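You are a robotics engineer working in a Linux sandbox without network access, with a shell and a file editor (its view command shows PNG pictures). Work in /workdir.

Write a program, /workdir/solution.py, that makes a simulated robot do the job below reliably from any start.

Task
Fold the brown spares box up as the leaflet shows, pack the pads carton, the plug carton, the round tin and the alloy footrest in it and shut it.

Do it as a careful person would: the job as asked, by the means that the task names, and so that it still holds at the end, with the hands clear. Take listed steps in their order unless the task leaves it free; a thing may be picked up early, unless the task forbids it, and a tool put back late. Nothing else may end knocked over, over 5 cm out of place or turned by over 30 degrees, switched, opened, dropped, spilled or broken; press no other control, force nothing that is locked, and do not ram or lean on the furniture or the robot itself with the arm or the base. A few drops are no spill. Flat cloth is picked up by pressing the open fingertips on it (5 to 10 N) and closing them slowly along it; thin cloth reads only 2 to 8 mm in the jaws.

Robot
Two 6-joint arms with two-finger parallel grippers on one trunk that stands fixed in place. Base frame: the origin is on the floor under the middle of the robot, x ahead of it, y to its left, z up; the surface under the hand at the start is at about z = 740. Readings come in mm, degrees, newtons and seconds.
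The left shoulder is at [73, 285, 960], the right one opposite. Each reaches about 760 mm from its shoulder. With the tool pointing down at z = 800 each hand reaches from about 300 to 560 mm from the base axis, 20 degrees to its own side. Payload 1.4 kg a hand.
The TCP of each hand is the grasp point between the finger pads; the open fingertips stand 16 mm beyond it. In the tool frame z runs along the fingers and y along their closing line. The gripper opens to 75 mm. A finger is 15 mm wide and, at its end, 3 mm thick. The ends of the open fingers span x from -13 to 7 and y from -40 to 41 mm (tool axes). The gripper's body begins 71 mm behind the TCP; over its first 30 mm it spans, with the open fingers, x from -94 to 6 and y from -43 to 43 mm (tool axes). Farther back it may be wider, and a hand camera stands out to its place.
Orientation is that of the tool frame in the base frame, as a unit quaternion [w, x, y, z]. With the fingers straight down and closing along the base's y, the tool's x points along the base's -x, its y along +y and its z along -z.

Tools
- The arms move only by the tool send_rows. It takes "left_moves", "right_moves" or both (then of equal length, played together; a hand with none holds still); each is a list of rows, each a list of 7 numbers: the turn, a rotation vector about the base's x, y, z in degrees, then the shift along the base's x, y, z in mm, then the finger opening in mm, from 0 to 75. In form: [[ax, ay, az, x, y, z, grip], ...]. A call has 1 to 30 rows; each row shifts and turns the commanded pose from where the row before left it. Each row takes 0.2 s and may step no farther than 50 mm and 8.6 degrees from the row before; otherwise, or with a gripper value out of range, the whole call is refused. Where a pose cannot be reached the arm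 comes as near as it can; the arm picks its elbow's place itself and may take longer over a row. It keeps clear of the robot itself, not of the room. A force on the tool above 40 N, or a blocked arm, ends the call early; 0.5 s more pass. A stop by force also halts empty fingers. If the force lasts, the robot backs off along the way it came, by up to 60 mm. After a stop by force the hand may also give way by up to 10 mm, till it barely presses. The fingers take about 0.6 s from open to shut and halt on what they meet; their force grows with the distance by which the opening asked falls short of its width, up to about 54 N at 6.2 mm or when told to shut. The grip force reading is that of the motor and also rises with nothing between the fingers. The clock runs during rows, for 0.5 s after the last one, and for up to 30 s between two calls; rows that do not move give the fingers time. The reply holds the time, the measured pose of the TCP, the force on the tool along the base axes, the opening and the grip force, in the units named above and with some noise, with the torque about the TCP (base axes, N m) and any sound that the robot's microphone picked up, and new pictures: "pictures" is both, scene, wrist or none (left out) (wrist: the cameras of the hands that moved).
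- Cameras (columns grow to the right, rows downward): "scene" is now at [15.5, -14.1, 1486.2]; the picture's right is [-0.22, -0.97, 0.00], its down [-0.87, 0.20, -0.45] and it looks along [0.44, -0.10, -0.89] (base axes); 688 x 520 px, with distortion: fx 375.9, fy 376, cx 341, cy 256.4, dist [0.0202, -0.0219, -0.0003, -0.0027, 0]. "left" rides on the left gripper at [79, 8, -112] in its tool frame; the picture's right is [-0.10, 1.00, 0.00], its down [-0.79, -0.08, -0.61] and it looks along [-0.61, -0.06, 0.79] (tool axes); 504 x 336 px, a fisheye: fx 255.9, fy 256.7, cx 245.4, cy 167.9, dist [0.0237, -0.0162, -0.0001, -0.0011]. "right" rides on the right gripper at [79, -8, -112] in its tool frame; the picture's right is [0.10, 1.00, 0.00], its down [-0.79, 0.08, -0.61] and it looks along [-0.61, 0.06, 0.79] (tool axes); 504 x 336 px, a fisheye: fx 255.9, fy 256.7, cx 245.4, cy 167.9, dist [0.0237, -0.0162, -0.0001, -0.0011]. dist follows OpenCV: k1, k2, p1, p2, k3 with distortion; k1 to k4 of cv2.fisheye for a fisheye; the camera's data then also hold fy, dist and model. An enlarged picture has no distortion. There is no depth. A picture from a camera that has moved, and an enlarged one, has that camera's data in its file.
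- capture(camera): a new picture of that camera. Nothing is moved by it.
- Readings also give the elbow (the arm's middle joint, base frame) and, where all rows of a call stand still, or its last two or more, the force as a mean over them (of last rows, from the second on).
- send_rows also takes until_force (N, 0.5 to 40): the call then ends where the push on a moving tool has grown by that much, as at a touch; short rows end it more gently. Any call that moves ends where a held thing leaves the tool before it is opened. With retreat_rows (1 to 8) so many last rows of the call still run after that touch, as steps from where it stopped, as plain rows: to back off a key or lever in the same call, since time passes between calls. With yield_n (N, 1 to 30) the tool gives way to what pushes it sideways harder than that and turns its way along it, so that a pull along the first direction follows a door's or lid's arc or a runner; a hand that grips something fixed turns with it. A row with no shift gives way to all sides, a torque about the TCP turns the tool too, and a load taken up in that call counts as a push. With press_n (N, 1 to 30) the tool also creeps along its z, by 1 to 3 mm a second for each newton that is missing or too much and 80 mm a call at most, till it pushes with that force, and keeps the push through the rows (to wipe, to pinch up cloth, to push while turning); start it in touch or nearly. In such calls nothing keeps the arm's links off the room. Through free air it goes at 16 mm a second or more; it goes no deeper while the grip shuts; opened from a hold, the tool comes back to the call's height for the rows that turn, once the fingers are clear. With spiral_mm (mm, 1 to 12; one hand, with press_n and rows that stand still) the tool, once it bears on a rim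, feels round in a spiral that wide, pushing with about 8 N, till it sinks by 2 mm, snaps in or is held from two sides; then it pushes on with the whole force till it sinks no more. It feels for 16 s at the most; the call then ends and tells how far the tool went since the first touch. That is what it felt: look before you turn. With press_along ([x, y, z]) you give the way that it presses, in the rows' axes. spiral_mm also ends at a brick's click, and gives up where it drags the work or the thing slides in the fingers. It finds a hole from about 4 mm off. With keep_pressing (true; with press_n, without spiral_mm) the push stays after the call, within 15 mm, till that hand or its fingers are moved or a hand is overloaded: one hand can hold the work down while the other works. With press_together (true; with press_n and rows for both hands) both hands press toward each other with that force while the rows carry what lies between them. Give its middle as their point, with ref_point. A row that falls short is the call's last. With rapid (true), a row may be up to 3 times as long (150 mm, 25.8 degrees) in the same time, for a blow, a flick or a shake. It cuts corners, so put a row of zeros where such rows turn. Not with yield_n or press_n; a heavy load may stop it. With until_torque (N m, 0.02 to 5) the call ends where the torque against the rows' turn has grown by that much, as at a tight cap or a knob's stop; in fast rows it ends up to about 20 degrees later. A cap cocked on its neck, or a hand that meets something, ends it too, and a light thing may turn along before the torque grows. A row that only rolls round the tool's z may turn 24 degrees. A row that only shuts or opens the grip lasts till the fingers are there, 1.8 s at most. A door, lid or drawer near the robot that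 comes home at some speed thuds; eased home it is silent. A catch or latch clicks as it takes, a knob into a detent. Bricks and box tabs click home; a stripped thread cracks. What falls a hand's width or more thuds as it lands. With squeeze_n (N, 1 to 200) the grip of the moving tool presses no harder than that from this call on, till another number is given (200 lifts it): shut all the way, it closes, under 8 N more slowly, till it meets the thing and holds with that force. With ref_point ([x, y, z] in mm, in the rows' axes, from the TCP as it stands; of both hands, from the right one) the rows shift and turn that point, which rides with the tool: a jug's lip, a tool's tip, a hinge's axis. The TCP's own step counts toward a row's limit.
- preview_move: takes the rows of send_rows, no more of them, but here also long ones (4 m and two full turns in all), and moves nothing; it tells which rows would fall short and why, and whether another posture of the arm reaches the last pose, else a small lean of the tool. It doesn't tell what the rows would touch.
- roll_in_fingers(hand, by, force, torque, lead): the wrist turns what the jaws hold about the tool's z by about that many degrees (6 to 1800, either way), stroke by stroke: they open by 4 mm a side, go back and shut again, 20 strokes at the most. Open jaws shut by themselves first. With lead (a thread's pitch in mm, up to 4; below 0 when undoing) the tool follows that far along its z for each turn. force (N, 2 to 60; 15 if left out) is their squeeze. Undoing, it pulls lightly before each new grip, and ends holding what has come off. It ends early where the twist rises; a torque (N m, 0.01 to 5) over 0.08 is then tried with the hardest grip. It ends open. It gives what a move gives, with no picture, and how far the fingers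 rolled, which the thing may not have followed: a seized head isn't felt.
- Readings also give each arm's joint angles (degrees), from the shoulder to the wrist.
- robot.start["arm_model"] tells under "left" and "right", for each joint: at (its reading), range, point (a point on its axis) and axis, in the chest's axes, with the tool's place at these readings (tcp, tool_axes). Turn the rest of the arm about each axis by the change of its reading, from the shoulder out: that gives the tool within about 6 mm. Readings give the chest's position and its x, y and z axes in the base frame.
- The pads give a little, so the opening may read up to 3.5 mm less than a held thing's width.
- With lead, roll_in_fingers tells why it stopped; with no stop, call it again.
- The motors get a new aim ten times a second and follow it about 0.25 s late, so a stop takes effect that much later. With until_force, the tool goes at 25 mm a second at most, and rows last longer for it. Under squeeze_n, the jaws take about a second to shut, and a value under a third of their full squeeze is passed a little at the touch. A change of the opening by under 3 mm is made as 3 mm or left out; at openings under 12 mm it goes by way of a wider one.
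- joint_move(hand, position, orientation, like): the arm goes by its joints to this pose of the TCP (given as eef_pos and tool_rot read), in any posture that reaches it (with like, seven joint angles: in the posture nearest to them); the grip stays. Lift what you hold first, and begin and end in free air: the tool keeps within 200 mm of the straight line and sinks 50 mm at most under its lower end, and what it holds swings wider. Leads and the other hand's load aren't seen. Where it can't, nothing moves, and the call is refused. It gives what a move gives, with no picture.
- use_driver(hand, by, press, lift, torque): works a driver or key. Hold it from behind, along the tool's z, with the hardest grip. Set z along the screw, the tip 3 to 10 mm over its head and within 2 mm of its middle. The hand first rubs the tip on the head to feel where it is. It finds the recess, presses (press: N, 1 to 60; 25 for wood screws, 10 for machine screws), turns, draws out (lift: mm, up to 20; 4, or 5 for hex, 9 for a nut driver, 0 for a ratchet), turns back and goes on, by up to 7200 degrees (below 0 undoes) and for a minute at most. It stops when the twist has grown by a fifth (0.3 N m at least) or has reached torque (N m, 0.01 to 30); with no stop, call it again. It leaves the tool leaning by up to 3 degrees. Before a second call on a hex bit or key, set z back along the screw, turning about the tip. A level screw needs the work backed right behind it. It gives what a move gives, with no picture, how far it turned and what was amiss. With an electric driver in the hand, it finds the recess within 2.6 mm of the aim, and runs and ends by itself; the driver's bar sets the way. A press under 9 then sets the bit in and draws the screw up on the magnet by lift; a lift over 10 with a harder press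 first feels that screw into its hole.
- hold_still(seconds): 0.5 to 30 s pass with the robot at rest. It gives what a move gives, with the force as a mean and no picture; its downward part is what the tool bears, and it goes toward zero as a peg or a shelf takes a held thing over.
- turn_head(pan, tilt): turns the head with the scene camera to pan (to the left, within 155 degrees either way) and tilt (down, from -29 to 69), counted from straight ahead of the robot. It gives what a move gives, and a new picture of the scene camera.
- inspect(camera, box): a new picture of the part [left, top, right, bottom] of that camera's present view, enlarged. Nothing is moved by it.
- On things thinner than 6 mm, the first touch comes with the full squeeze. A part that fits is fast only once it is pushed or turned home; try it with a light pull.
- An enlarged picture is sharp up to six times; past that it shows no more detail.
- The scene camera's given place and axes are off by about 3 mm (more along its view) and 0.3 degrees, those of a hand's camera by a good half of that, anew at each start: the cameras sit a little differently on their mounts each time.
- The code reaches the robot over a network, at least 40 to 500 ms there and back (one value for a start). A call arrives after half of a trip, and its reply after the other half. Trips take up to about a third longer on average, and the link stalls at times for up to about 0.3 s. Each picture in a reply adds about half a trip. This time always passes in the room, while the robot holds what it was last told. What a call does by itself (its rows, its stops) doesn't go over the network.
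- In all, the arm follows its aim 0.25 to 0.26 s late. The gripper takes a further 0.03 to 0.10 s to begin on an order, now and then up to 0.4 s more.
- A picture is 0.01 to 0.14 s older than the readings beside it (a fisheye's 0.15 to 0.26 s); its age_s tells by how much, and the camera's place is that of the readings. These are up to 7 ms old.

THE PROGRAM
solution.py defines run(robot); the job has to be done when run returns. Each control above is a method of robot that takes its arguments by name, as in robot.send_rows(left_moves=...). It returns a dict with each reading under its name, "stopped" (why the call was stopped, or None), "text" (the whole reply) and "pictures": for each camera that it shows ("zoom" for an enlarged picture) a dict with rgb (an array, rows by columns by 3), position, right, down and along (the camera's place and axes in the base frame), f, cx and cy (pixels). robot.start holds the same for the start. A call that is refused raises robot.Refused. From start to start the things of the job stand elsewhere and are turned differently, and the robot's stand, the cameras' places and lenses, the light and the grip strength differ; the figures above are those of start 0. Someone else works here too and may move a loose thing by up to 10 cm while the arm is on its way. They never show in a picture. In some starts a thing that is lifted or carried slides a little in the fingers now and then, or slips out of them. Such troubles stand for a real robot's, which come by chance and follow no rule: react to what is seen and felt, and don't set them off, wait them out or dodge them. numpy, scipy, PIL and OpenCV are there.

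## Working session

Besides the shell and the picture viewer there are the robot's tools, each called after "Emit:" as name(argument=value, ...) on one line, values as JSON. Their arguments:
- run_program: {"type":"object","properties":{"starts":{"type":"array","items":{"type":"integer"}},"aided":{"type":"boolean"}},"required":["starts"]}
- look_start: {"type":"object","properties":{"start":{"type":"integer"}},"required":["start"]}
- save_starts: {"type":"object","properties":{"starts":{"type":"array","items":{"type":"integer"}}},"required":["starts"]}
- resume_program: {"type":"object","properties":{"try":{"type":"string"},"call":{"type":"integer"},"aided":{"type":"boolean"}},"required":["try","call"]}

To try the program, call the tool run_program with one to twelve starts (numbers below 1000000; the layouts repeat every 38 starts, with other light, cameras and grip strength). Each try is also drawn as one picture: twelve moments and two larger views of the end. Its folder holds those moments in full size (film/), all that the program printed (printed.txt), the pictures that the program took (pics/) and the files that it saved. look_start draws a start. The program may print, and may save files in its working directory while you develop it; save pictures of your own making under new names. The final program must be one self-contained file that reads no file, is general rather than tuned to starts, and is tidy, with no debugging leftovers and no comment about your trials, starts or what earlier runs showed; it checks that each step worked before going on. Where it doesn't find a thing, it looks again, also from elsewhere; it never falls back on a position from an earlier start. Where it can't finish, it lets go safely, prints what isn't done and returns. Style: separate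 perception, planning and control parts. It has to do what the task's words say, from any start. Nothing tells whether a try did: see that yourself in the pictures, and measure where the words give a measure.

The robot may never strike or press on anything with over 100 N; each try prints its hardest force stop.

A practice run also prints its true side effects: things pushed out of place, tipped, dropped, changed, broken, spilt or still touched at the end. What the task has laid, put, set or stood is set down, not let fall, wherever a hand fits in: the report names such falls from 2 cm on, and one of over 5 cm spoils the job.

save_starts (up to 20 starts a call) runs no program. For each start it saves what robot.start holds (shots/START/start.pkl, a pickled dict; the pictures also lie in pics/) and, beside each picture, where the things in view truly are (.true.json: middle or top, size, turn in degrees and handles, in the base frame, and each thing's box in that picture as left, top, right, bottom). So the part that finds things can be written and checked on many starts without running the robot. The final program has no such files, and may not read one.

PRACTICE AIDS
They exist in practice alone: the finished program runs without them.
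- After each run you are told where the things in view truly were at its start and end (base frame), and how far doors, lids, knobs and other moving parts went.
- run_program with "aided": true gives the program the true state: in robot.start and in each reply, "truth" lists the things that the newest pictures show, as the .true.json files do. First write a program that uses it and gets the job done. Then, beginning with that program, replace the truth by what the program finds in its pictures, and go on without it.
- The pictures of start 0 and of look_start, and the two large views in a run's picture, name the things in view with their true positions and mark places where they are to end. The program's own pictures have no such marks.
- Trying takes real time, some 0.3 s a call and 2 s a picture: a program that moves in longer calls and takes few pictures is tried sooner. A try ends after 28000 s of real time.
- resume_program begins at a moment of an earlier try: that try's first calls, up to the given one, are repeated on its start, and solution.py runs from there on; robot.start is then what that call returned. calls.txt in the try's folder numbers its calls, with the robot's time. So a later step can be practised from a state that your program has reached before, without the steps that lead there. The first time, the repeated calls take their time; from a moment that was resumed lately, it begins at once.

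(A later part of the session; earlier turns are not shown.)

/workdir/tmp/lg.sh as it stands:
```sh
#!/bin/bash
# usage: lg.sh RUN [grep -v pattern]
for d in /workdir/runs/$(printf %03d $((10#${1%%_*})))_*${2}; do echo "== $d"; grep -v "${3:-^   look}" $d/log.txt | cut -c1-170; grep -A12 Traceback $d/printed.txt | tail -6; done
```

Emit:
run_program(starts=[15,23,29,35], aided=true)

```text
start 15: the program crashed; ended at 355 s after 169 calls; force stops 0; side effects: none; picture: runs/035_start15/film.png
truly, at the start (base frame, mm): brown spares box middle [415.0, 91.0, 741.0], turned -2.0 degrees; pads carton middle [313.0, -242.0, 750.0], turned 144.0 degrees; brown spares box inside top [415.0, 92.0, 743.0], turned -2.0 degrees; plug carton middle [372.0, -407.0, 750.0], turned 125.0 degrees; round tin middle [613.0, -305.0, 750.0], turned -178.0 degrees; alloy footrest middle [423.0, -274.0, 750.0], turned 144.0 degrees; brown spares box left front ear middle [294.0, -19.0, 741.0], turned to -0.0 degrees (shut 90.0, open 0.0); brown spares box left side middle [297.0, 94.0, 741.0], turned to 0.0 degrees (shut 90.0, open 0.0); brown spares box front wall middle [412.0, -23.0, 741.0], turned to -0.0 degrees (shut 90.0, open 0.0); brown spares box wall top middle [411.0, -52.0, 741.0], turned to -0.0 degrees (shut 90.0, open 0.0); brown spares box inner wall middle [410.0, -82.0, 741.0], turned to -0.0 degrees (shut 90.0, open 0.0); brown spares box left back ear middle [300.0, 206.0, 741.0], turned to 0.0 degrees (shut 90.0, open 0.0); brown spares box back wall middle [418.0, 204.0, 741.0], turned to -0.0 degrees (shut 90.0, open 0.0); brown spares box right front ear middle [530.0, -25.0, 741.0], turned to -0.0 degrees (shut 90.0, open 0.0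); brown spares box right side middle [533.0, 87.0, 741.0], turned to 0.0 degrees (shut 90.0, open 0.0); brown spares box left lid wing middle [313.0, 318.0, 741.0], turned to 0.0 degrees (shut 90.0, open 0.0)
truly, at the end (base frame, mm): brown spares box middle [422.0, 107.0, 741.0], turned -8.0 degrees; pads carton middle [313.0, -242.0, 750.0], turned 144.0 degrees; brown spares box inside top [423.0, 109.0, 743.0], turned -8.0 degrees; plug carton middle [372.0, -407.0, 750.0], turned 125.0 degrees; round tin middle [613.0, -305.0, 750.0], turned -178.0 degrees; alloy footrest middle [423.0, -274.0, 750.0], turned 144.0 degrees; brown spares box left side middle [323.0, 121.0, 767.0], turned to 70.7 degrees (shut 90.0, open 0.0); brown spares box left back ear middle [338.0, 233.0, 766.0], turned to -1.2 degrees (shut 90.0, open 0.0); brown spares box left front ear middle [307.0, 10.0, 766.0], turned to -1.3 degrees (shut 90.0, open 0.0); brown spares box back wall middle [438.0, 220.0, 742.0], turned to 0.2 degrees (shut 90.0, open 0.0); brown spares box front wall middle [407.0, -5.0, 742.0], turned to 0.7 degrees (shut 90.0, open 0.0); brown spares box left lid wing middle [347.0, 345.0, 742.0], turned to 0.3 degrees (shut 90.0, open 0.0); brown spares box wall top middle [403.0, -34.0, 742.0], turned to -0.4 degrees (shut 90.0, open 0.0); brown spares box right side middle [521.0, 94.0, 767.0], turned to 71.5 degrees (shut 90.0, open 0.0); brown spares box lid middle [453.0, 327.0, 742.0], turned to -0.3 degrees (shut 90.0, open 0.0); brown spares box right back ear middle [537.0, 205.0, 767.0], turned to -0.5 degrees (shut 90.0, open 0.0)
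truly, parts that move: brown spares box left front ear turns from 90 (shut) to 0 (open) degrees: -0 at the start, -1.4 to 0.4 on the way, -1.3 at the end; brown spares box left side turns from 90 (shut) to 0 (open) degrees: 0 at the start, 0 to 125.6 on the way, 70.7 at the end; brown spares box front wall turns from 90 (shut) to 0 (open) degrees: -0 at the start, -0 to 0.9 on the way, 0.7 at the end; brown spares box wall top turns from 90 (shut) to 0 (open) degrees: -0 at the start, -0.4 to -0 on the way, -0.4 at the end; brown spares box inner wall turns from 90 (shut) to 0 (open) degrees: -0 at the start, -0.2 to -0 on the way, -0.1 at the end; brown spares box left back ear turns from 90 (shut) to 0 (open) degrees: 0 at the start, -1.3 to 0.3 on the way, -1.2 at the end; brown spares box back wall turns from 90 (shut) to 0 (open) degrees: -0 at the start, -0 to 0.8 on the way, 0.2 at the end; brown spares box right front ear turns from 90 (shut) to 0 (open) degrees: -0 at the start, -2 to -0 on the way, -0.8 at the end
Traceback (most recent call last):
  File "solution.py", line 1358, in run
    job.crease(L, 'far', 35, Y, (372, 110)); job.crease(L, 'near', 30, Y, (400, 110), 20); checkpoint('sides', job)
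                                             ~~~~~~~~~~^^^^^^^^^^^^^^^^^^^^^^^^^^^^^^^^^^
  File "solution.py", line 1219, in crease
    raise Failure("the %s panel does not stay up" % name)
<run_path>.Failure: the near panel does not stay up

start 23: the program crashed; ended at 298 s after 116 calls; force stops 0; side effects: none; picture: runs/035_start23/film.png
truly, at the start (base frame, mm): brown spares box middle [452.0, 61.0, 741.0], turned -5.0 degrees; pads carton middle [259.0, -254.0, 750.0], turned 86.0 degrees; brown spares box inside top [452.0, 62.0, 743.0], turned -5.0 degrees; plug carton middle [587.0, -304.0, 750.0], turned -89.0 degrees; round tin middle [416.0, -264.0, 750.0], turned -146.0 degrees; alloy footrest middle [343.0, -297.0, 750.0], turned -91.0 degrees; brown spares box left front ear middle [325.0, -42.0, 741.0], turned to -0.0 degrees (shut 90.0, open 0.0); brown spares box left side middle [334.0, 70.0, 741.0], turned to 0.0 degrees (shut 90.0, open 0.0); brown spares box front wall middle [443.0, -52.0, 741.0], turned to -0.0 degrees (shut 90.0, open 0.0); brown spares box wall top middle [440.0, -82.0, 741.0], turned to -0.0 degrees (shut 90.0, open 0.0); brown spares box left back ear middle [344.0, 182.0, 741.0], turned to 0.0 degrees (shut 90.0, open 0.0); brown spares box inner wall middle [438.0, -111.0, 741.0], turned to -0.0 degrees (shut 90.0, open 0.0); brown spares box back wall middle [461.0, 173.0, 741.0], turned to -0.0 degrees (shut 90.0, open 0.0); brown spares box right front ear middle [560.0, -61.0, 741.0], turned to -0.0 degrees (shut 90.0, open 0.0); brown spares box right side middle [570.0, 51.0, 741.0], turned to 0.0 degrees (shut 90.0, open 0.0); brown spares box left lid wing middle [363.0, 293.0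, 741.0], turned to 0.0 degrees (shut 90.0, open 0.0)
truly, at the end (base frame, mm): brown spares box middle [433.0, 114.0, 741.0], turned -5.0 degrees; pads carton middle [259.0, -254.0, 750.0], turned 86.0 degrees; brown spares box inside top [433.0, 116.0, 743.0], turned -5.0 degrees; plug carton middle [587.0, -304.0, 750.0], turned -89.0 degrees; round tin middle [416.0, -264.0, 750.0], turned -146.0 degrees; alloy footrest middle [343.0, -297.0, 750.0], turned -91.0 degrees; brown spares box left side middle [317.0, 123.0, 751.0], turned to 20.8 degrees (shut 90.0, open 0.0); brown spares box left back ear middle [326.0, 235.0, 751.0], turned to 0.3 degrees (shut 90.0, open 0.0); brown spares box left front ear middle [308.0, 11.0, 751.0], turned to 0.2 degrees (shut 90.0, open 0.0); brown spares box back wall middle [442.0, 227.0, 741.0], turned to 0.0 degrees (shut 90.0, open 0.0); brown spares box front wall middle [424.0, 1.0, 742.0], turned to 0.1 degrees (shut 90.0, open 0.0); brown spares box left lid wing middle [344.0, 346.0, 742.0], turned to 0.1 degrees (shut 90.0, open 0.0); brown spares box wall top middle [422.0, -29.0, 742.0], turned to -0.1 degrees (shut 90.0, open 0.0); brown spares box right side middle [533.0, 106.0, 767.0], turned to 71.4 degrees (shut 90.0, open 0.0); brown spares box right back ear middle [542.0, 218.0, 766.0], turned to -0.8 degrees (shut 90.0, open 0.0); brown spares box lid middle [451.0, 334.0, 741.0], turned to -0.0 degrees (shut 90.0, open 0.0)
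truly, parts that move: brown spares box left front ear turns from 90 (shut) to 0 (open) degrees: -0 at the start, -0 to 0.3 on the way, 0.2 at the end; brown spares box left side turns from 90 (shut) to 0 (open) degrees: 0 at the start, 0 to 49.7 on the way, 20.8 at the end; brown spares box front wall turns from 90 (shut) to 0 (open) degrees: -0 at the start, -0 to 0.5 on the way, 0.1 at the end; brown spares box wall top turns from 90 (shut) to 0 (open) degrees: -0 at the start, -0.1 to -0 on the way, -0.1 at the end; brown spares box left back ear turns from 90 (shut) to 0 (open) degrees: 0 at the start, 0 to 0.3 on the way, 0.3 at the end; brown spares box inner wall turns from 90 (shut) to 0 (open) degrees: -0 at the start, -0 to -0 on the way, -0 at the end; brown spares box back wall turns from 90 (shut) to 0 (open) degrees: -0 at the start, -0 to 0.2 on the way, 0 at the end; brown spares box right front ear turns from 90 (shut) to 0 (open) degrees: -0 at the start, -3.9 to -0 on the way, -0.9 at the end
Traceback (most recent call last):
  File "solution.py", line 1358, in run
    job.crease(L, 'far', 35, Y, (372, 110)); job.crease(L, 'near', 30, Y, (400, 110), 20); checkpoint('sides', job)
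                                             ~~~~~~~~~~^^^^^^^^^^^^^^^^^^^^^^^^^^^^^^^^^^
  File "solution.py", line 1219, in crease
    raise Failure("the %s panel does not stay up" % name)
<run_path>.Failure: the near panel does not stay up

start 29: the program crashed; ended at 299 s after 146 calls; force stops 0; side effects: none; picture: runs/035_start29/film.png
truly, at the start (base frame, mm): brown spares box middle [438.0, 161.0, 741.0], turned -4.0 degrees; pads carton middle [418.0, -280.0, 750.0], turned -76.0 degrees; brown spares box inside top [438.0, 162.0, 743.0], turned -4.0 degrees; plug carton middle [616.0, -212.0, 750.0], turned -139.0 degrees; round tin middle [504.0, -158.0, 750.0], turned 74.0 degrees; alloy footrest middle [291.0, -259.0, 750.0], turned 166.0 degrees; brown spares box left front ear middle [313.0, 57.0, 741.0], turned to -0.0 degrees (shut 90.0, open 0.0); brown spares box left side middle [320.0, 169.0, 741.0], turned to 0.0 degrees (shut 90.0, open 0.0); brown spares box front wall middle [430.0, 48.0, 741.0], turned to -0.0 degrees (shut 90.0, open 0.0); brown spares box wall top middle [428.0, 18.0, 741.0], turned to -0.0 degrees (shut 90.0, open 0.0); brown spares box inner wall middle [426.0, -12.0, 741.0], turned to -0.0 degrees (shut 90.0, open 0.0); brown spares box left back ear middle [328.0, 281.0, 741.0], turned to 0.0 degrees (shut 90.0, open 0.0); brown spares box back wall middle [446.0, 274.0, 741.0], turned to -0.0 degrees (shut 90.0, open 0.0); brown spares box right front ear middle [548.0, 40.0, 741.0], turned to -0.0 degrees (shut 90.0, open 0.0); brown spares box right side middle [556.0, 152.0, 741.0], turned to 0.0 degrees (shut 90.0, open 0.0); brown spares box right back ear middle [564.0, 265.0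, 741.0], turned to 0.0 degrees (shut 90.0, open 0.0)
truly, at the end (base frame, mm): brown spares box middle [411.0, 108.0, 741.0], turned -4.0 degrees; pads carton middle [418.0, -280.0, 750.0], turned -76.0 degrees; brown spares box inside top [411.0, 110.0, 743.0], turned -4.0 degrees; plug carton middle [616.0, -212.0, 750.0], turned -139.0 degrees; round tin middle [504.0, -158.0, 750.0], turned 74.0 degrees; alloy footrest middle [291.0, -259.0, 750.0], turned 166.0 degrees; brown spares box left side middle [299.0, 116.0, 758.0], turned to 38.8 degrees (shut 90.0, open 0.0); brown spares box left back ear middle [307.0, 228.0, 758.0], turned to 0.3 degrees (shut 90.0, open 0.0); brown spares box back wall middle [419.0, 221.0, 742.0], turned to 0.0 degrees (shut 90.0, open 0.0); brown spares box left front ear middle [291.0, 4.0, 758.0], turned to 0.3 degrees (shut 90.0, open 0.0); brown spares box front wall middle [403.0, -5.0, 742.0], turned to 0.0 degrees (shut 90.0, open 0.0); brown spares box left lid wing middle [319.0, 340.0, 742.0], turned to 0.4 degrees (shut 90.0, open 0.0); brown spares box right side middle [511.0, 101.0, 767.0], turned to 70.0 degrees (shut 90.0, open 0.0); brown spares box wall top middle [401.0, -35.0, 742.0], turned to -0.0 degrees (shut 90.0, open 0.0); brown spares box lid middle [426.0, 329.0, 742.0], turned to -0.0 degrees (shut 90.0, open 0.0); brown spares box right back ear middle [520.0, 213.0, 766.0], turned to -1.1 degrees (shut 90.0, open 0.0)
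truly, parts that move: brown spares box left front ear turns from 90 (shut) to 0 (open) degrees: -0 at the start, -0 to 0.3 on the way, 0.3 at the end; brown spares box left side turns from 90 (shut) to 0 (open) degrees: 0 at the start, 0 to 82 on the way, 38.8 at the end; brown spares box front wall turns from 90 (shut) to 0 (open) degrees: -0 at the start, -0 to 0.3 on the way, 0 at the end; brown spares box wall top turns from 90 (shut) to 0 (open) degrees: -0 at the start, -0.1 to -0 on the way, -0 at the end; brown spares box inner wall turns from 90 (shut) to 0 (open) degrees: -0 at the start, -0 to -0 on the way, 0 at the end; brown spares box left back ear turns from 90 (shut) to 0 (open) degrees: 0 at the start, 0 to 0.4 on the way, 0.3 at the end; brown spares box back wall turns from 90 (shut) to 0 (open) degrees: -0 at the start, -0 to 0.2 on the way, 0 at the end; brown spares box right front ear turns from 90 (shut) to 0 (open) degrees: -0 at the start, -1.9 to 0.2 on the way, -1.1 at the end
Traceback (most recent call last):
  File "solution.py", line 1358, in run
    job.crease(L, 'far', 35, Y, (372, 110)); job.crease(L, 'near', 30, Y, (400, 110), 20); checkpoint('sides', job)
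                                             ~~~~~~~~~~^^^^^^^^^^^^^^^^^^^^^^^^^^^^^^^^^^
  File "solution.py", line 1219, in crease
    raise Failure("the %s panel does not stay up" % name)
<run_path>.Failure: the near panel does not stay up

start 35: the program ran to its end; ended at 348 s after 172 calls; force stops 0; side effects: none; picture: runs/035_start35/film.png
truly, at the start (base frame, mm): brown spares box middle [431.0, 122.0, 741.0], turned 14.0 degrees; pads carton middle [466.0, -210.0, 750.0], turned 160.0 degrees; brown spares box inside top [431.0, 124.0, 743.0], turned 14.0 degrees; plug carton middle [563.0, -105.0, 750.0], turned 70.0 degrees; round tin middle [528.0, -387.0, 750.0], turned -56.0 degrees; alloy footrest middle [329.0, -354.0, 750.0], turned -101.0 degrees; brown spares box left side middle [316.0, 94.0, 741.0], turned to 0.0 degrees (shut 90.0, open 0.0); brown spares box left front ear middle [343.0, -15.0, 741.0], turned to -0.0 degrees (shut 90.0, open 0.0); brown spares box left back ear middle [289.0, 203.0, 741.0], turned to 0.0 degrees (shut 90.0, open 0.0); brown spares box front wall middle [458.0, 12.0, 741.0], turned to -0.0 degrees (shut 90.0, open 0.0); brown spares box wall top middle [465.0, -17.0, 741.0], turned to -0.0 degrees (shut 90.0, open 0.0); brown spares box back wall middle [404.0, 232.0, 741.0], turned to -0.0 degrees (shut 90.0, open 0.0); brown spares box inner wall middle [472.0, -45.0, 741.0], turned to -0.0 degrees (shut 90.0, open 0.0); brown spares box right side middle [546.0, 151.0, 741.0], turned to 0.0 degrees (shut 90.0, open 0.0); brown spares box left lid wing middle [273.0, 315.0, 741.0], turned to 0.0 degrees (shut 90.0, open 0.0); brown spares box right front ear middle [573.0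, 42.0, 741.0], turned to -0.0 degrees (shut 90.0, open 0.0)
truly, at the end (base frame, mm): brown spares box middle [386.0, 122.0, 742.0], turned 11.0 degrees; pads carton middle [466.0, -210.0, 750.0], turned 160.0 degrees; brown spares box inside top [386.0, 124.0, 743.0], turned 11.0 degrees; plug carton middle [563.0, -105.0, 750.0], turned 70.0 degrees; round tin middle [528.0, -387.0, 750.0], turned -56.0 degrees; alloy footrest middle [329.0, -354.0, 750.0], turned -101.0 degrees; brown spares box lid flap middle [324.0, 441.0, 742.0], turned to 0.0 degrees (shut 90.0, open 0.0); brown spares box left lid wing middle [238.0, 322.0, 742.0], turned to 0.2 degrees (shut 90.0, open 0.0); brown spares box lid middle [344.0, 339.0, 741.0], turned to 0.0 degrees (shut 90.0, open 0.0); brown spares box right lid wing middle [449.0, 363.0, 742.0], turned to 0.3 degrees (shut 90.0, open 0.0); brown spares box left back ear middle [266.0, 214.0, 767.0], turned to -0.3 degrees (shut 90.0, open 0.0); brown spares box back wall middle [364.0, 233.0, 742.0], turned to 0.0 degrees (shut 90.0, open 0.0); brown spares box right back ear middle [464.0, 252.0, 766.0], turned to -0.9 degrees (shut 90.0, open 0.0)
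truly, parts that move: brown spares box left side turns from 90 (shut) to 0 (open) degrees: 0 at the start, 0 to 130.8 on the way, 72 at the end; brown spares box left front ear turns from 90 (shut) to 0 (open) degrees: -0 at the start, -1.4 to 0.3 on the way, -1.2 at the end; brown spares box left back ear turns from 90 (shut) to 0 (open) degrees: 0 at the start, -0.3 to 0.4 on the way, -0.3 at the end; brown spares box front wall turns from 90 (shut) to 0 (open) degrees: -0 at the start, -0.2 to 0.8 on the way, -0 at the end; brown spares box wall top turns from 90 (shut) to 0 (open) degrees: -0 at the start, -0.2 to 7.6 on the way, -0.1 at the end; brown spares box back wall turns from 90 (shut) to 0 (open) degrees: -0 at the start, -0 to 0.3 on the way, 0 at the end; brown spares box inner wall turns from 90 (shut) to 0 (open) degrees: -0 at the start, -0.1 to 45.1 on the way, 17.8 at the end; brown spares box right side turns from 90 (shut) to 0 (open) degrees: 0 at the start, 0 to 135 on the way, 68.1 at the end
```

```bash
cd /workdir; tmp/lg.sh 35 "" "^   look . True.*[0-9] $\|drag"; head -c 1500 runs/035_start15/probe.txt
```

```text
== /workdir/runs/035_start15
CHECKPOINT placed 26
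[63.4] shut 22 l g 63.0 gF 16 tip [-13  3 -4] off [ 2 3 -6] rot [ 0 -1 -0] F [ 3 -0 19] lag 76/9 | (387 103 741 -3 0)  
[65.9] lever 34 63 l g 44.5 gF 0 tip [-9 4 -4] off [ 1  4 -12] rot [-0 -1 0] F [ 3 0 11] lag 88/16 | far=9  
[69.4] far | (373 104 741 -4 0)  
   look l True n 126 sup 0.95 miss [11.  3. -1.  0.  0.  1.] box 376 100 -3.6 far 2(9)
[80.6] shut 24 l g 62.9 gF 16 tip [-15  2 -5] off [-0 2 -8] rot [ 1 -0 -0] F [ 8 -3 20] lag 77/9 | (375 104 741 -3 0)  
[83.2] lever 34 63 l g 48.6 gF 14 tip [-8 2 -4] off [ 3  2 -10] rot [-0 -2 -0] F [ 6 0 11] lag 95/17 | (368 104 741 -4 0) far=46  
[86.6] far | (354 108 741 -5 0) far=21  
   look l True n 119 sup 0.86 miss [21. -2. -2.  0.  1.  1.] box 355 103 -4.9 far 13(21)
[96.2] shut 21 l g 57.5 gF 11 tip [-9 1 -3] off [ 4 1 -6] rot [-0 -1 -0] F [ 5 -1 17] lag 62/8 | (356 107 741 -5 0) far=22  
[99.8] lever 52 54 l g 34.8 gF 7 tip [-12  1  6] off [-0 1 -5] rot [-1 -2 -1] F [ 4 2 13] lag 87/17 | (345 107 741 -5 0) far=86  
[103.7] far | (328 111 741 -5 0) far=42  
   look l True n 87 sup 0.74 miss [ 16. -13. -15.   1.   2.   1.] box 334 108 -5.6 far 52(42)
[125.7] shut 16 l g 41.5 gF 2 tip [-11 -1 -3] off [ 2 -1 -6] rot [-1 -1 0] F [ 4 -1 12] lag 46/6 | (366 113 741 -3 0) far=48  
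[129.2] lever 52 31 l g 10.1 gF 0 tip [-18 -0 -2] off [ -8  0 -13] rot [-1 1 -1] F [ 4 -0 8] lag 63/12 | (354 114 741 -3 0) far=131  
[133.1] far | (346 115 741 -3 0) far=66  
   look l True n 103 sup 0.84 miss [22. -0.  3.  0.  0.  0.] box 349 111 -3.5 far 61(66)
[153.1] shut 12 l g 39.2 gF 0 tip [-11 -2 -2] off [ 7 -2 -5] rot [-1 -1 -0] F [ 4 -1 10] lag 36/5 | (372 114 741 -1 0)  
[155.5] pinch l g 2.0 gF 57 tip [-2 -3 -2] off [ 3 -3 -5] rot [-0 -0 0] F [ 4 -2 5] lag 22/3 | far=90  
[159.8] bent 52 l g 3.2 gF 57 tip [-11 -3 -5] off [-4 -3 -8] rot [ 0 2 -2] F [ 4 0 21] lag 71/11 | (360 116 741 -4 0) far=135 far_back=-2 far_front=-2  
[163.7] far | (352 118 741 -3 0) far=72 far_back=0 far_front=0  
   look l False n 79 sup 0.69 miss [-1.  3.  1. -0. -0.  1.] box 372 111 -1.9 far 63(72)
[171.8] shut 12 l g 36.7 gF 0 tip [-12 -0 -3] off [ 5 -0 -5] rot [-0 -1 0] F [ 5 -1 10] lag 34/4 | (361 117 741 -3 0) far=68  
[174.3] pinch l g 2.1 gF 57 tip [-8 -0 -3] off [-3 -0 -5] rot [ 0 1 -0] F [-3 2 6] lag 19/2 | (364 117 741 -2 0) far=89  
[178.6] bent 52 l g 3.1 gF 57 tip [-13 -3 -5] off [-6 -3 -7] rot [ 1 2 -3] F [ 2 -0 23] lag 69/11 | (357 117 741 -4 0) far=135  
[182.5] far | (351 119 741 -4 0) far=75  
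   look l True n 64 sup 0.90 miss [ 13.  -3. -10.  -1.   1.   4.] box 355 117 -5.0 far 72(75)
[204.6] shut 20 l g 58.9 gF 17 tip [-9 -5 -3] off [ 4 -5 -5] rot [1 1 0] F [-4 0 22] lag 39/7 | (388 114 741 -1 0)  
[207.1] lever 34 63 l g 42.4 gF 0 tip [-2 -5 -4] off [ 6 -5 -12] rot [ 1 2 -1] F [-7 0 9] lag 31/6 | (390 114 741 -1 0) near=6  
[210.5] near | (398 114 742 0 0)  
   look l True n 177 sup 1.00 miss [-6.  0.  1.  0.  0. -1.] box 400 113 -0.5 near 8(6)
[219.6] shut 19 l g 58.9 gF 17 tip [-10 -5 -2] off [ 4 -5 -5] rot [1 1 0] F [-6 0 22] lag 37/7 | (395 114 741 0 0)  
[222.6] lever 44 59 l g 39.7 gF 0 tip [-2 -5 -4] off [ 8 -5 -13] rot [ 1 2 -1] F [-6 0 8] lag 36/7 | (397 115 741 0 0) near=9  
[226.1] near | (411 115 741 1 0)  
   look l True n 171 sup 0.99 miss [-12.   1.   1.   0.   0.  -1.] box 414 114 0.6 near 12(9)
[235.0] shut 19 l g 58.5 gF 16 tip [-8 -4 -2] off [ 5 -4 -5] rot [ 1 1 -0] F [-5 0 22] lag 39/7 | (407 115 741 1 0)  
[237.9] lever 42 58 l g 41.9 gF 10 tip [ 2 -4 2] off [13 -4 -6] rot [ 1 3 -1] F [-9 0 11] lag 44/8 | (409 116 741 1 0) near=57  
[241.3] near | (414 116 741 1 0) near=25  
   look l True n 176 sup 0.99 miss [-3. -0. -0.  0.  0. -0.] box 416 114 0.8 near 24(25)
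[250.8] shut 16 l g 50.3 gF 14 tip [-6 -4 -2] off [ 5 -4 -5] rot [ 1 1 -0] F [-4 1 20] lag 34/6 | (411 116 741 1 0)  
[253.8] lever 42 51 l g 32.0 gF 6 tip [-3 -4 7] off [ 7 -4 -2] rot [ 1 2 -1] F [-6 -0 8] lag 40/6 | (413 116 741 1 0) near=83  
[257.2] near | (423 117 741 2 0) near=39 far=74  
   look l True n 170 sup 0.98 miss [-9.  0. -1.  0. -0. -1.] box 426 115 1.8 near 37(39)
[279.5] shut 15 l g 39.0 gF 3 tip [-10 -4 -2] off [-1 -4 -5] rot [ 1 -0 -0] F [-2 1 14] lag 33/6 | (399 110 741 1 0) near=48  
[281.9] pinch l g 2.1 gF 57 tip [-4 -3 -2] off [ 0 -3 -5] rot [ 1 0 -0] F [-1 1 7] lag 20/4 | near=90  
[286.2] bent 44 l g 2.8 gF 56 tip [-21 -5 -3] off [-15 -5 -6] rot [ 1 -4 -3] F [-9 0 14] lag 32/2 | (417 108 742 -2 0) near=126  
[289.9] near | near=66  
   look l True n 149 sup 0.93 miss [-17.  -2.   1.   0.  -0.   2.] box 419 105 -1.5 near 61(66)
[298.3] shut 12 l g 35.9 gF 0 tip [-9 -2 -2] off [ 7 -2 -5] rot [ 0 2 -0] F [-5 2 14] lag 25/4 | (412 107 741 -1 0)  
[300.8] pinch l g 2.1 gF 57 tip [-2 -1 -2] off [ 3 -1 -5] rot [ 0 1 -0] F [ 2 -2 8] lag 21/3 | near=91  
[303.6] bent 40 l g 2.5 gF 57 tip [-16 -4 -4] off [-9 -4 -7] rot [ 0 -3 -2] F [-7 0 12] lag 29/1 | (427 106 741 -3 0) near=124 far=72  
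[307.2] near | near=68  
   look l True n 151 sup 0.94 miss [-14.  -5.   1.   1.  -0.   3.] box 431 103 -4.2 near 63(68)
[329.6] shut 12 l g 39.5 gF 0 tip [-10 -3 -2] off [ 8 -3 -5] rot [1 2 0] F [-6 -0 16] lag 20/3 | (393 112 741 -4 0)  
[332.1] pinch l g 2.1 gF 57 tip [-3 -2 -1] off [ 2 -2 -4] rot [ 1 0 -0] F [ 0 -0 9] lag 18/3 | near=91  
[334.9] bent 42 l g 2.8 gF 58 tip [-19 -5 -4] off [-12 -5 -7] rot [ 1 -3 -2] F [-10  1 13] lag 29/2 | (411 110 741 -6 0) near=125  
[338.4] near | near=70  
   look l True n 149 sup 0.94 miss [-19.  -1.   0.   1.  -0.   2.] box 416 107 -6.7 near 64(70)
[346.3] shut 12 l g 38.0 gF 0 tip [-11 -2 -2] off [ 7 -2 -5] rot [ 1 1 -0] F [-4 1 15] lag 24/4 | (409 110 741 -6 0)  
[348.8] pinch l g 2.1 gF 53 tip [-2 -1 -1] off [ 2 -1 -4] rot [0 1 0] F [ 0 -0 9] lag 20/3 | near=91  
[351.6] bent 38 l g 2.4 gF 54 tip [-14 -4 -4] off [-8 -4 -7] rot [ 0 -2 -2] F [-9 2 12] lag 28/1 | (422 107 741 -8 0) near=123  
[355.1] near | near=71  
   look l True n 145 sup 0.92 miss [-14.  -4.   1.   1.  -0.   3.] box 427 105 -9.0 near 65(71)
  File "solution.py", line 1358, in run
    job.crease(L, 'far', 35, Y, (372, 110)); job.crease(L, 'near', 30, Y, (400, 110), 20); checkpoint('sides', job)
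                                             ~~~~~~~~~~^^^^^^^^^^^^^^^^^^^^^^^^^^^^^^^^^^
  File "solution.py", line 1219, in crease
    raise Failure("the %s panel does not stay up" % name)
<run_path>.Failure: the near panel does not stay up
== /workdir/runs/035_start23
CHECKPOINT placed 26
[79.3] shut 23 l g 67.8 gF 15 tip [-15  2  1] off [ 2 2 -1] rot [ 1 -1 -0] F [ 8 -3 22] lag 83/10 | (395 99 741 -7 0)  
[82.7] lever 34 63 l g 44.1 gF 0 tip [-7 2 4] off [0 0 0] rot [0 0 0] F [-1 -0 2] lag 0/0 | far=16 STOP row 9 (left hand): blocked (hand on something outside) 
[86.6] far | (389 100 741 -8 0)  
   look l True n 149 sup 0.96 miss [ 2.  3. -2. -0.  0.  0.] box 384 97 -7.6 far 2(16)
[100.2] shut 23 l g 60.9 gF 15 tip [-14  0  1] off [ 0 0 -2] rot [ 0 -0 -0] F [ 7 -3 22] lag 80/9 | (391 100 741 -8 0)  
[103.0] lever 34 63 l g 47.7 gF 16 tip [-9 0 0] off [ 2 0 -6] rot [-0 -2 -0] F [ 4 -2 14] lag 100/17 | (386 100 741 -8 0) far=54  
[106.8] far | (374 105 741 -9 0) far=25  
   look l True n 123 sup 1.00 miss [15. -6. -3.  0.  0.  1.] box 369 102 -8.5 far 26(25)
[118.6] shut 19 l g 48.3 gF 9 tip [-5 -1 2] off [ 6 -2 -0] rot [-0 -1 -0] F [ 4 -1 17] lag 63/7 | far=27  
[122.9] lever 52 46 l g 27.1 gF 10 tip [-10  1 13] off [2 1 3] rot [-1 -3 -0] F [-1 -0 14] lag 95/18 | (372 106 741 -9 0) far=100  
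[127.3] far | (361 109 741 -9 0) far=50  
   look l True n 108 sup 0.86 miss [14. -2.  3. -0. -0.  1.] box 355 108 -9.2 far 47(50)
[138.8] shut 15 l g 37.6 gF 1 tip [-10  0  3] off [1 0 1] rot [-0 -0 -0] F [ 5 -2 13] lag 44/5 | (364 109 741 -9 0) far=57  
[141.7] pinch l g 2.1 gF 58 tip [-2 1 4] off [3 1 1] rot [-0 -1 0] F [-2 -0 8] lag 22/2 | (362 110 741 -9 0) far=91  
[146.2] bent 52 l g 3.1 gF 58 tip [-10  1 -0] off [-3 1 -3] rot [ 0 1 -1] F [ 3 -2 22] lag 74/12 | (356 111 741 -10 0) far=136 far_back=-4 far_front=-4  
[150.4] far | (348 113 741 -10 0) far=73 far_back=0 far_front=0  
   look l True n 97 sup 0.82 miss [19.  2.  2. -0. -0.  1.] box 339 112 -10.4 far 66(73)
[175.6] shut 12 l g 58.8 gF 17 tip [-10 -4  4] off [ 3 -4 1] rot [1 1 0] F [-8 2 21] lag 24/3 | (400 113 741 -7 0)  
[178.4] lever 34 63 l g 43.0 gF 0 tip [-4 -3 4] off [ 4 -3 -5] rot [ 1 1 -1] F [-7 0 8] lag 26/4 | (398 113 741 -7 0)  
[182.3] near | (403 113 741 -7 0)  
   look l True n 179 sup 1.00 miss [-0. -1.  1.  0.  0. -0.] box 398 112 -7.0 near 3(0)
[193.3] shut 14 l g 59.6 gF 16 tip [-10 -5  4] off [ 3 -5 1] rot [1 1 1] F [-7 2 24] lag 28/4 | (400 113 741 -7 0) near=2  
[196.1] lever 34 63 l g 42.2 gF 0 tip [-4 -3 3] off [ 5 -3 -5] rot [ 1 1 -1] F [-7 1 9] lag 28/5 | near=3  
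[199.9] near | (404 113 741 -7 0)  
   look l True n 181 sup 1.00 miss [ 0.  2.  1.  0.  0. -0.] box 398 111 -6.9 near 7(3)
[209.0] shut 12 l g 59.0 gF 15 tip [-10 -2  4] off [ 3 -2 2] rot [1 1 0] F [-8 1 22] lag 25/4 | (401 113 741 -7 0)  
[212.7] lever 42 60 l g 38.2 gF 0 tip [-4 -1 3] off [ 5 -1 -7] rot [ 1 1 -1] F [-11  0  6] lag 28/6 |   
[216.5] near | (408 113 742 -7 0)  
   look l True n 174 sup 1.00 miss [-4. -2. -1.  0. -0. -1.] box 403 113 -6.4 near 3(4)
[225.4] shut 12 l g 59.8 gF 16 tip [-10 -1  4] off [ 3 -1 1] rot [1 1 0] F [-6 -2 21] lag 26/4 | (405 113 741 -7 0)  
[228.3] lever 34 63 l g 42.4 gF 0 tip [-3 -0 3] off [ 5 -0 -5] rot [ 1 1 -1] F [-6 0 8] lag 26/5 | far=72  
[232.2] near | (411 114 741 -6 0)  
   look l True n 177 sup 1.00 miss [-3. -1.  0.  0.  0. -0.] box 406 114 -6.2 near 5(4)
[241.1] shut 12 l g 61.1 gF 16 tip [-11 -4  4] off [ 3 -3 1] rot [1 1 1] F [-7 2 20] lag 24/4 | (407 114 741 -7 0)  
[243.9] lever 34 62 l g 43.7 gF 0 tip [-4 -2 3] off [ 5 -1 -5] rot [ 1 2 -1] F [-8 2 6] lag 26/5 | near=7  
[247.8] near | (412 114 741 -6 0)  
   look l True n 179 sup 1.00 miss [-1.  0. -0.  0.  0. -0.] box 406 113 -6.1 near 7(7)
[256.6] shut 12 l g 60.1 gF 16 tip [-11 -2  4] off [ 3 -2 1] rot [1 1 0] F [-8 2 22] lag 26/3 | (409 114 741 -6 0)  
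[260.3] lever 42 60 l g 38.0 gF 0 tip [-4 -1 3] off [ 5 -1 -7] rot [ 1 1 -1] F [-10  2  6] lag 27/5 |   
[264.1] near | (415 114 742 -6 0)  
   look l True n 178 sup 1.00 miss [-3.  1. -0.  0. -0. -0.] box 409 113 -6.0 near 7(8)
[273.2] shut 12 l g 59.0 gF 17 tip [-9 -2 4] off [ 4 -2 1] rot [1 1 0] F [-8 2 22] lag 26/4 | (411 114 741 -6 0)  
[276.4] lever 40 60 l g 39.9 gF 0 tip [-1 -1 3] off [ 8 -1 -7] rot [ 1 2 -1] F [-9 2 6] lag 29/6 | (413 114 741 -6 0)  
[280.1] near | (427 114 741 -5 0)  
   look l True n 170 sup 0.99 miss [-11.   2.  -0.   0.  -0.  -1.] box 421 112 -5.1 near 7(7)
[289.6] shut 12 l g 57.5 gF 16 tip [-9 -3 4] off [ 3 -3 1] rot [1 1 0] F [-8 1 22] lag 27/4 | (425 114 741 -5 0)  
[292.8] lever 40 60 l g 41.4 gF 9 tip [-2 -2 9] off [ 8 -1 -0] rot [ 1 2 -1] F [-11  1  9] lag 34/6 | (429 114 741 -5 0) near=50  
[296.6] near | (433 114 741 -5 0) near=21  
   look l True n 174 sup 1.00 miss [-6. -0. -1.  0. -0. -1.] box 428 114 -4.3 near 20(21)
  File "solution.py", line 1358, in run
    job.crease(L, 'far', 35, Y, (372, 110)); job.crease(L, 'near', 30, Y, (400, 110), 20); checkpoint('sides', job)
                                             ~~~~~~~~~~^^^^^^^^^^^^^^^^^^^^^^^^^^^^^^^^^^
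  File "solution.py", line 1219, in crease
    raise Failure("the %s panel does not stay up" % name)
<run_path>.Failure: the near panel does not stay up
== /workdir/runs/035_start29
CHECKPOINT placed 27
[63.8] shut 21 l g 61.0 gF 16 tip [-13  1 -1] off [ 1 1 -3] rot [ 0 -0 0] F [ 2 -1 21] lag 78/9 | (393 114 741 -6 0)  
[66.2] lever 34 63 l g 43.9 gF 0 tip [-8 2 -3] off [ 1  2 -12] rot [-1 -1 0] F [ 5 -1 10] lag 91/17 | far=6  
[69.7] far | (381 116 741 -7 0)  
   look l True n 139 sup 1.00 miss [11. -1. -5.  0.  1.  1.] box 383 113 -6.8 far 1(6)
[79.1] shut 21 l g 59.8 gF 16 tip [-13  2 -1] off [ 0 2 -4] rot [ 0 -0 -0] F [ 8 -3 20] lag 73/9 | (383 116 741 -7 0)  
[81.6] lever 34 63 l g 43.6 gF 0 tip [-9 1 -3] off [ 0  2 -11] rot [-1 -2 0] F [ 6 -1 9] lag 87/16 | far=7  
[85.0] far | (372 117 741 -8 0)  
   look l True n 140 sup 0.99 miss [10. -3. -4.  0.  1.  1.] box 373 115 -7.4 far 2(7)
[94.4] shut 22 l g 63.0 gF 16 tip [-15 -1 -2] off [-0 -1 -4] rot [-0 -0 -0] F [ 6 -2 19] lag 73/8 | (375 117 741 -8 0)  
[96.8] lever 34 63 l g 48.4 gF 14 tip [-7 -1 -3] off [ 4 -1 -10] rot [-1 -2 -0] F [ 7 -1 8] lag 93/17 | (369 118 741 -8 0) far=40  
[100.3] far | (356 122 741 -8 0) far=16  
   look l True n 132 sup 0.91 miss [17. -6. -2.  0.  1.  1.] box 358 120 -8.1 far 7(16)
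[111.2] shut 23 l g 62.8 gF 16 tip [-16 -1 -2] off [-1 -1 -4] rot [-0 -0 -0] F [ 4 -2 21] lag 72/9 | (359 121 741 -8 0)  
[114.9] lever 52 56 l g 37.6 gF 8 tip [-15 -1  3] off [-4 -1 -7] rot [-1 -1 -1] F [ 2 2 13] lag 98/19 | (345 123 741 -8 0) far=75  
[118.8] far | (335 127 741 -9 0) far=35  
   look l True n 109 sup 0.81 miss [20. -6. -1.  0.  0.  0.] box 338 126 -8.7 far 37(35)
[141.0] shut 17 l g 37.2 gF 3 tip [-14 -0 -1] off [-7 -0 -3] rot [0 1 0] F [ 4 -2 16] lag 50/5 | (365 114 741 -8 0) far=56  
[143.4] pinch l g 2.1 gF 54 tip [-5 -1 0] off [-1 -1 -3] rot [ 0 0 -0] F [-4 3 7] lag 22/2 | (362 114 741 -8 0) far=90  
[147.7] bent 52 l g 3.8 gF 54 tip [-13 -2 -6] off [-6 -2 -9] rot [ 1 2 -2] F [ 4 -2 21] lag 72/11 | (355 115 741 -10 0) far=135  
[151.7] far | (349 118 741 -10 0) far=71  
   look l True n 63 sup 0.88 miss [ -2. -14. -14.   1.   1.   1.] box 351 117 -9.5 far 78(71)
[173.8] shut 17 l g 62.8 gF 16 tip [-10 -3  0] off [ 5 -3 -2] rot [1 1 0] F [-6 -0 24] lag 32/6 | (380 113 741 -8 0)  
[176.2] lever 34 63 l g 43.0 gF 0 tip [-6 -2 1] off [ 2 -2 -7] rot [ 0 1 -0] F [-6 -0 9] lag 29/4 |   
[179.7] near |   
   look l True n 183 sup 1.00 miss [ 2. -1.  0.  0.  0. -0.] box 384 114 -7.8 near 3(0)
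[188.7] shut 17 l g 62.5 gF 16 tip [-10 -4  1] off [ 5 -4 -2] rot [1 1 0] F [-6 1 24] lag 32/6 | (378 114 741 -8 0)  
[191.2] lever 34 63 l g 41.9 gF 0 tip [-3 -3 1] off [ 6 -3 -7] rot [ 1 1 -1] F [-5 1 8] lag 31/5 | near=4  
[194.6] near | (380 114 741 -8 0)  
   look l True n 181 sup 0.99 miss [ 1. -0. -0. -0. -0. -0.] box 383 114 -7.7 near 4(4)
[203.4] shut 16 l g 61.9 gF 15 tip [-9 -3 1] off [ 6 -4 -2] rot [1 1 0] F [-7 1 23] lag 31/5 | (377 114 741 -8 0)  
[205.9] lever 34 62 l g 43.0 gF 0 tip [-3 -3 1] off [ 6 -3 -7] rot [ 1 2 -0] F [-6 -0 9] lag 30/5 | near=7  
[209.3] near | (379 114 741 -8 0)  
   look l True n 180 sup 0.99 miss [ 1.  0.  1.  0.  0. -0.] box 382 114 -7.7 near 9(7)
[218.1] shut 14 l g 61.5 gF 16 tip [-9 -3 0] off [ 6 -3 -2] rot [1 1 0] F [-7 -0 22] lag 27/5 | (376 114 741 -8 0)  
[221.1] lever 44 58 l g 38.9 gF 0 tip [-1 -3 1] off [ 9 -3 -8] rot [ 1 2 -1] F [-8 1 8] lag 34/7 | (380 114 741 -8 0) near=8  
[224.6] near | (395 113 741 -7 0)  
   look l True n 171 sup 1.00 miss [-14.   4.   1.   0.   0.  -1.] box 398 113 -6.4 near 12(8)
[233.6] shut 14 l g 60.4 gF 14 tip [-8 -3 0] off [ 6 -3 -2] rot [1 1 0] F [-7 1 23] lag 30/5 | (393 113 741 -7 0)  
[236.5] lever 42 57 l g 36.8 gF 0 tip [ 2 -3 1] off [11 -3 -9] rot [ 1 3 -1] F [-9 2 7] lag 35/7 |   
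[239.9] near | (412 112 741 -5 0)  
   look l True n 170 sup 1.00 miss [-14.   4.   1.   0.   0.  -1.] box 414 112 -5.3 near 13(9)
[249.0] shut 14 l g 60.8 gF 14 tip [-8 -3 0] off [ 6 -3 -2] rot [1 1 0] F [-6 0 21] lag 31/5 | (409 112 741 -5 0) near=9  
[252.3] lever 40 58 l g 36.8 gF 0 tip [ 1 -3 1] off [10 -3 -8] rot [ 1 3 -0] F [-8 2 7] lag 33/6 |   
[255.7] near | (428 111 741 -4 0)  
   look l True n 168 sup 1.00 miss [-15.   3.  -1.  -0.  -0.  -1.] box 430 112 -3.9 near 8(9)
[279.2] shut 15 l g 60.3 gF 15 tip [-9 -3 1] off [ 5 -3 -2] rot [1 1 0] F [-8 2 24] lag 31/5 | (397 108 741 -5 0)  
[282.1] lever 42 59 l g 40.6 gF 9 tip [ 3 -3 8] off [13 -3 -1] rot [ 1 3 -1] F [-7 -0 10] lag 42/8 | near=57  
[285.5] near | (403 108 741 -5 0) near=25  
   look l True n 177 sup 1.00 miss [-5.  0. -1. -0. -0. -0.] box 406 108 -4.4 near 22(25)
[292.8] shut 12 l g 53.7 gF 11 tip [-6 -2 1] off [ 7 -2 -2] rot [ 1 1 -1] F [-5 1 20] lag 26/4 | (399 108 741 -5 0) near=26  
[295.8] lever 42 53 l g 32.9 gF 6 tip [-0 -2 11] off [10 -2 1] rot [ 1 3 -0] F [-6 1 9] lag 38/6 | (401 108 741 -5 0) near=82  
[299.3] near | (411 108 741 -4 0) near=39  
   look l True n 174 sup 0.99 miss [-8.  1. -1. -0. -0. -1.] box 413 108 -3.7 near 36(39)
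  File "solution.py", line 1358, in run
    job.crease(L, 'far', 35, Y, (372, 110)); job.crease(L, 'near', 30, Y, (400, 110), 20); checkpoint('sides', job)
                                             ~~~~~~~~~~^^^^^^^^^^^^^^^^^^^^^^^^^^^^^^^^^^
  File "solution.py", line 1219, in crease
    raise Failure("the %s panel does not stay up" % name)
<run_path>.Failure: the near panel does not stay up
== /workdir/runs/035_start35
CHECKPOINT placed 26
[72.1] shut 22 l g 63.2 gF 16 tip [-16 -1 -1] off [-0 -1 -3] rot [-0 -0 -0] F [ 7 -2 20] lag 69/8 | (380 112 741 12 0)  
[74.5] lever 34 63 l g 44.0 gF 0 tip [-14 -1 -1] off [-5 -1 -9] rot [-0 -1 -0] F [ 3 -2 13] lag 74/13 | far=5  
[77.9] far | (373 112 741 11 0)  
   look l True n 134 sup 1.00 miss [ 6. -2. -5. -0.  1.  0.] box 374 109 11.2 far 1(5)
[88.6] shut 23 l g 63.9 gF 17 tip [-15 -2 -1] off [ 1 -2 -3] rot [-0 -1 -0] F [ 2 -0 20] lag 71/8 | (376 112 741 11 0)  
[91.1] lever 34 63 l g 48.0 gF 17 tip [-8 -3 -1] off [ 3 -3 -8] rot [-1 -2 -0] F [ 5 -2 12] lag 83/15 | (370 111 741 11 0) far=38  
[94.6] far | (357 111 741 11 0) far=15  
   look l True n 122 sup 0.97 miss [17.  3. -2. -0.  1.  1.] box 357 107 10.2 far 13(15)
[104.3] shut 21 l g 57.4 gF 8 tip [-10 -1 -0] off [ 3 -1 -3] rot [-0 -1 0] F [ 2 2 17] lag 62/7 | (359 112 741 10 0) far=16  
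[108.0] lever 52 54 l g 35.3 gF 10 tip [-8 -1 9] off [ 3 -1 -1] rot [-1 -3 -0] F [ 1 2 14] lag 79/16 | (352 110 741 11 0) far=80  
[111.8] far | (337 109 741 10 0) far=37  
   look l True n 89 sup 0.78 miss [  8. -10. -10.  -0.   0.   0.] box 344 109 10.0 far 56(37)
[133.1] shut 15 l g 37.5 gF 2 tip [-12 -1  0] off [ 0 -1 -2] rot [-1 -0 0] F [ 7 -2 14] lag 42/5 | (363 111 741 12 0) far=51  
[135.5] pinch l g 2.2 gF 49 tip [-6 -1 1] off [-1 -1 -2] rot [-0 -0 0] F [-1 1 8] lag 22/2 | far=90  
[139.7] bent 52 l g 3.4 gF 56 tip [-11 -3 -2] off [-4 -3 -4] rot [-1 2 -3] F [ 0 -0 24] lag 64/9 | (358 110 741 10 0) far=135  
[143.5] far | (352 110 741 11 0) far=71  
   look l True n 85 sup 0.76 miss [ 8.  3. -2. -1.  0.  1.] box 355 109 10.0 far 70(71)
[165.0] shut 16 l g 64.8 gF 17 tip [-14 -6  1] off [ 2 -6 -2] rot [ 2 -0 0] F [-8 1 22] lag 39/7 |   
[167.4] lever 34 63 l g 43.1 gF 0 tip [-8 -6 1] off [ 0 -6 -7] rot [ 1 1 -1] F [-5 0 10] lag 24/3 | near=8  
[170.8] near |   
   look l True n 177 sup 0.99 miss [-2. -2. -0.  0. -0.  0.] box 391 112 11.4 near 9(8)
[179.4] shut 16 l g 63.9 gF 16 tip [-14 -5  1] off [ 2 -5 -2] rot [2 0 0] F [-6 -2 23] lag 39/7 | near=10  
[182.8] lever 52 56 l g 36.9 gF 0 tip [-6 -5 1] off [ 5 -5 -9] rot [ 1 1 -1] F [-10  0  7] lag 32/6 | (396 116 741 12 0) near=15  
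[186.5] near | (409 118 742 13 0)  
   look l True n 166 sup 0.99 miss [-18.  -1.  -0.   0.  -0.  -1.] box 409 116 12.8 near 15(15)
[193.5] shut 12 l g 58.9 gF 13 tip [-7 -4 1] off [ 7 -4 -1] rot [ 1 2 -0] F [-7 1 20] lag 30/4 | (405 116 741 13 0)  
[196.9] lever 52 53 l g 34.1 gF 5 tip [-5 -5 14] off [ 6 -5 4] rot [ 1 2 -1] F [-9 -0 9] lag 37/6 | (414 120 741 14 0) near=77  
[200.7] near | (422 122 742 14 0) near=36  
   look l True n 168 sup 0.99 miss [-14.  -2.  -1.   0.  -0.  -1.] box 423 121 14.2 near 34(36)
[220.2] shut 12 l g 50.2 gF 2 tip [-10 -5  1] off [ 4 -5 -1] rot [ 1 1 -1] F [-7 2 18] lag 31/5 | (400 110 741 13 0) near=42  
[224.0] lever 52 38 l g 17.1 gF 2 tip [-11 -5  4] off [0 0 0] rot [0 0 0] F [-1 -0 1] lag 0/0 | (409 114 741 13 0) near=122 STOP row 14 (left hand): the held thing left t
[227.8] near | (416 114 741 14 0) near=62  
   look l True n 157 sup 0.91 miss [-12.  -1.  -0.   0.  -0.  -1.] box 417 113 13.4 near 59(62)
[238.0] shut 8 l g 42.8 gF 0 tip [-10 -5  1] off [ 8 -5 -2] rot [1 2 0] F [-5 2 16] lag 19/3 | (414 113 741 14 0)  
[241.7] lever 50 31 l g 10.8 gF 1 tip [-14 -4  2] off [-4 -4 -8] rot [ 1 -1 -1] F [-7 1 6] lag 14/2 | (425 116 741 14 0) near=127  
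[245.4] near | (427 116 741 14 0) near=67  
   look l True n 153 sup 0.94 miss [-13.  -3.   0.   0.  -0.   0.] box 429 115 13.5 near 63(67)
[268.1] shut 9 l g 42.5 gF 0 tip [-13 -3  1] off [ 6 -3 -2] rot [ 1 1 -0] F [-6 2 15] lag 21/3 | (398 108 741 13 0)  
[271.5] lever 52 31 l g 10.2 gF 1 tip [-17 -3  1] off [-6 -3 -9] rot [ 1 -2 -2] F [-8 2 6] lag 13/1 | (412 112 741 13 0) near=129  
[275.1] near | (414 113 742 14 0) near=70  
   look l True n 151 sup 0.96 miss [-15.  -4.   1.   0.  -0.  -0.] box 415 112 13.3 near 65(70)
[285.8] shut 8 l g 39.7 gF 0 tip [-11 -2  2] off [ 8 -2 -1] rot [ 1 2 -0] F [-5 0 14] lag 21/3 | (410 112 741 14 0)  
[288.4] pinch l g 2.2 gF 59 tip [-0 -1 2] off [ 4 -1 -1] rot [0 1 0] F [-2 -1 14] lag 25/4 | (413 112 741 14 0) near=91  
[292.6] bent 50 l g 3.4 gF 59 tip [-16 -5  2] off [-9 -5 -1] rot [ 2 -3 -4] F [-9 -1 17] lag 40/2 | (427 114 743 11 1) near=131  
[296.5] near | (423 117 742 13 0) near=73  
   look l True n 150 sup 0.94 miss [-11.  -5.   0.   1.  -0.   1.] box 425 114 12.3 near 67(73)
CHECKPOINT sides 148
[323.0] shut 19 r g 57.0 gF 15 tip [-7 -1 4] off [ 8 -1 1] rot [-1 1 -0] F [ 2 -4 23] lag 76/9 | (392 88 742 11 0)  
[325.7] lever 34 63 r g 45.0 gF 13 tip [ 1 -2 5] off [13 -2 -3] rot [-3 0 0] F [-2 -8 14] lag 62/6 | inner=33 top=8  
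[329.1] inner | (389 106 742 11 0) inner=11 top=0  
   look r True n 158 sup 1.00 miss [  6. -13.   1.   0.  -0.  -0.] box 384 105 10.8 inner 9(11)
[338.2] shut 18 r g 59.5 gF 15 tip [-9 -1 4] off [ 7 -1 1] rot [-1 1 -0] F [-1 -4 22] lag 75/9 | (390 100 741 11 0)  
[340.8] lever 34 60 r g 45.0 gF 15 tip [ 1 -1 6] off [13 -1 -1] rot [-3 0 -0] F [ 3 -2 15] lag 63/6 | inner=45 top=7  
[344.2] inner | (386 122 742 11 0) inner=18 top=0  
   look r True n 160 sup 1.00 miss [  2. -15.  -1.   0.  -0.   0.] box 382 120 10.8 inner 18(18)
CHECKPOINT inner 171head: cannot open 'runs/035_start15/probe.txt' for reading: No such file or directory
```

```bash
cd /workdir && grep -l "press_n" exp/*.py tmp/*.py runs/*/solution.py 2>/dev/null | head; grep -n "press_n" exp/*.py | cut -c1-220 | head -8; ls runs/035_start23 | head -20; grep -h -i "press" runs/*/calls.txt | head -5 | cut -c1-300; cat runs/034_start15/stops.txt 2>/dev/null | head -30 | cut -c1-250
```

```text
calls.txt
ck_placed_26.pkl
film
film.png
joints.txt
log.txt
pics
printed.txt
solution.py
stops.txt
 lever 54 55
t: 118.3
left_eef_pos: [462.4, 153.5, 766.6]
left_tool_rot: [0.313, 0.627, 0.639, 0.318]
left_ft_force: [0.2, 0.3, -0.4]
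left_moment: [-0.08, 0.14, -0.08]
left_opening: 30.4
left_finger_force: 3.4
left_joint angles: [35.5, 42.0, 0.0, 132.9, -41.9, 118.3, -66.0]
left_elbow: [220.2, 185.9, 1156.0]
right_eef_pos: [246.4, -486.2, 1007.9]
right_tool_rot: [0.013, 0.005, 0.999, -0.037]
right_ft_force: [-0.4, 0.0, 0.0]
right_moment: [-0.04, -0.01, -0.01]
right_opening: 75.0
right_finger_force: 0.0
right_joint angles: [-37.6, 2.1, 0.0, 96.0, 78.1, 92.5, -37.2]
right_elbow: [83.0, -318.0, 1224.0]
left joints allow a turn about the tool's z of: [50.0, -190.0]
chest position: [-0.2, 0.0, 960.0]
chest axes: [[1.0, 0.0, 0.0], [0.0, 1.0, 0.0], [0.0, 0.0, 1.0]]
head pan, tilt: [12.0, 62.0]
stopped in row 14 (left hand): the held thing left the tool; the commanded pose is now the measured one
```

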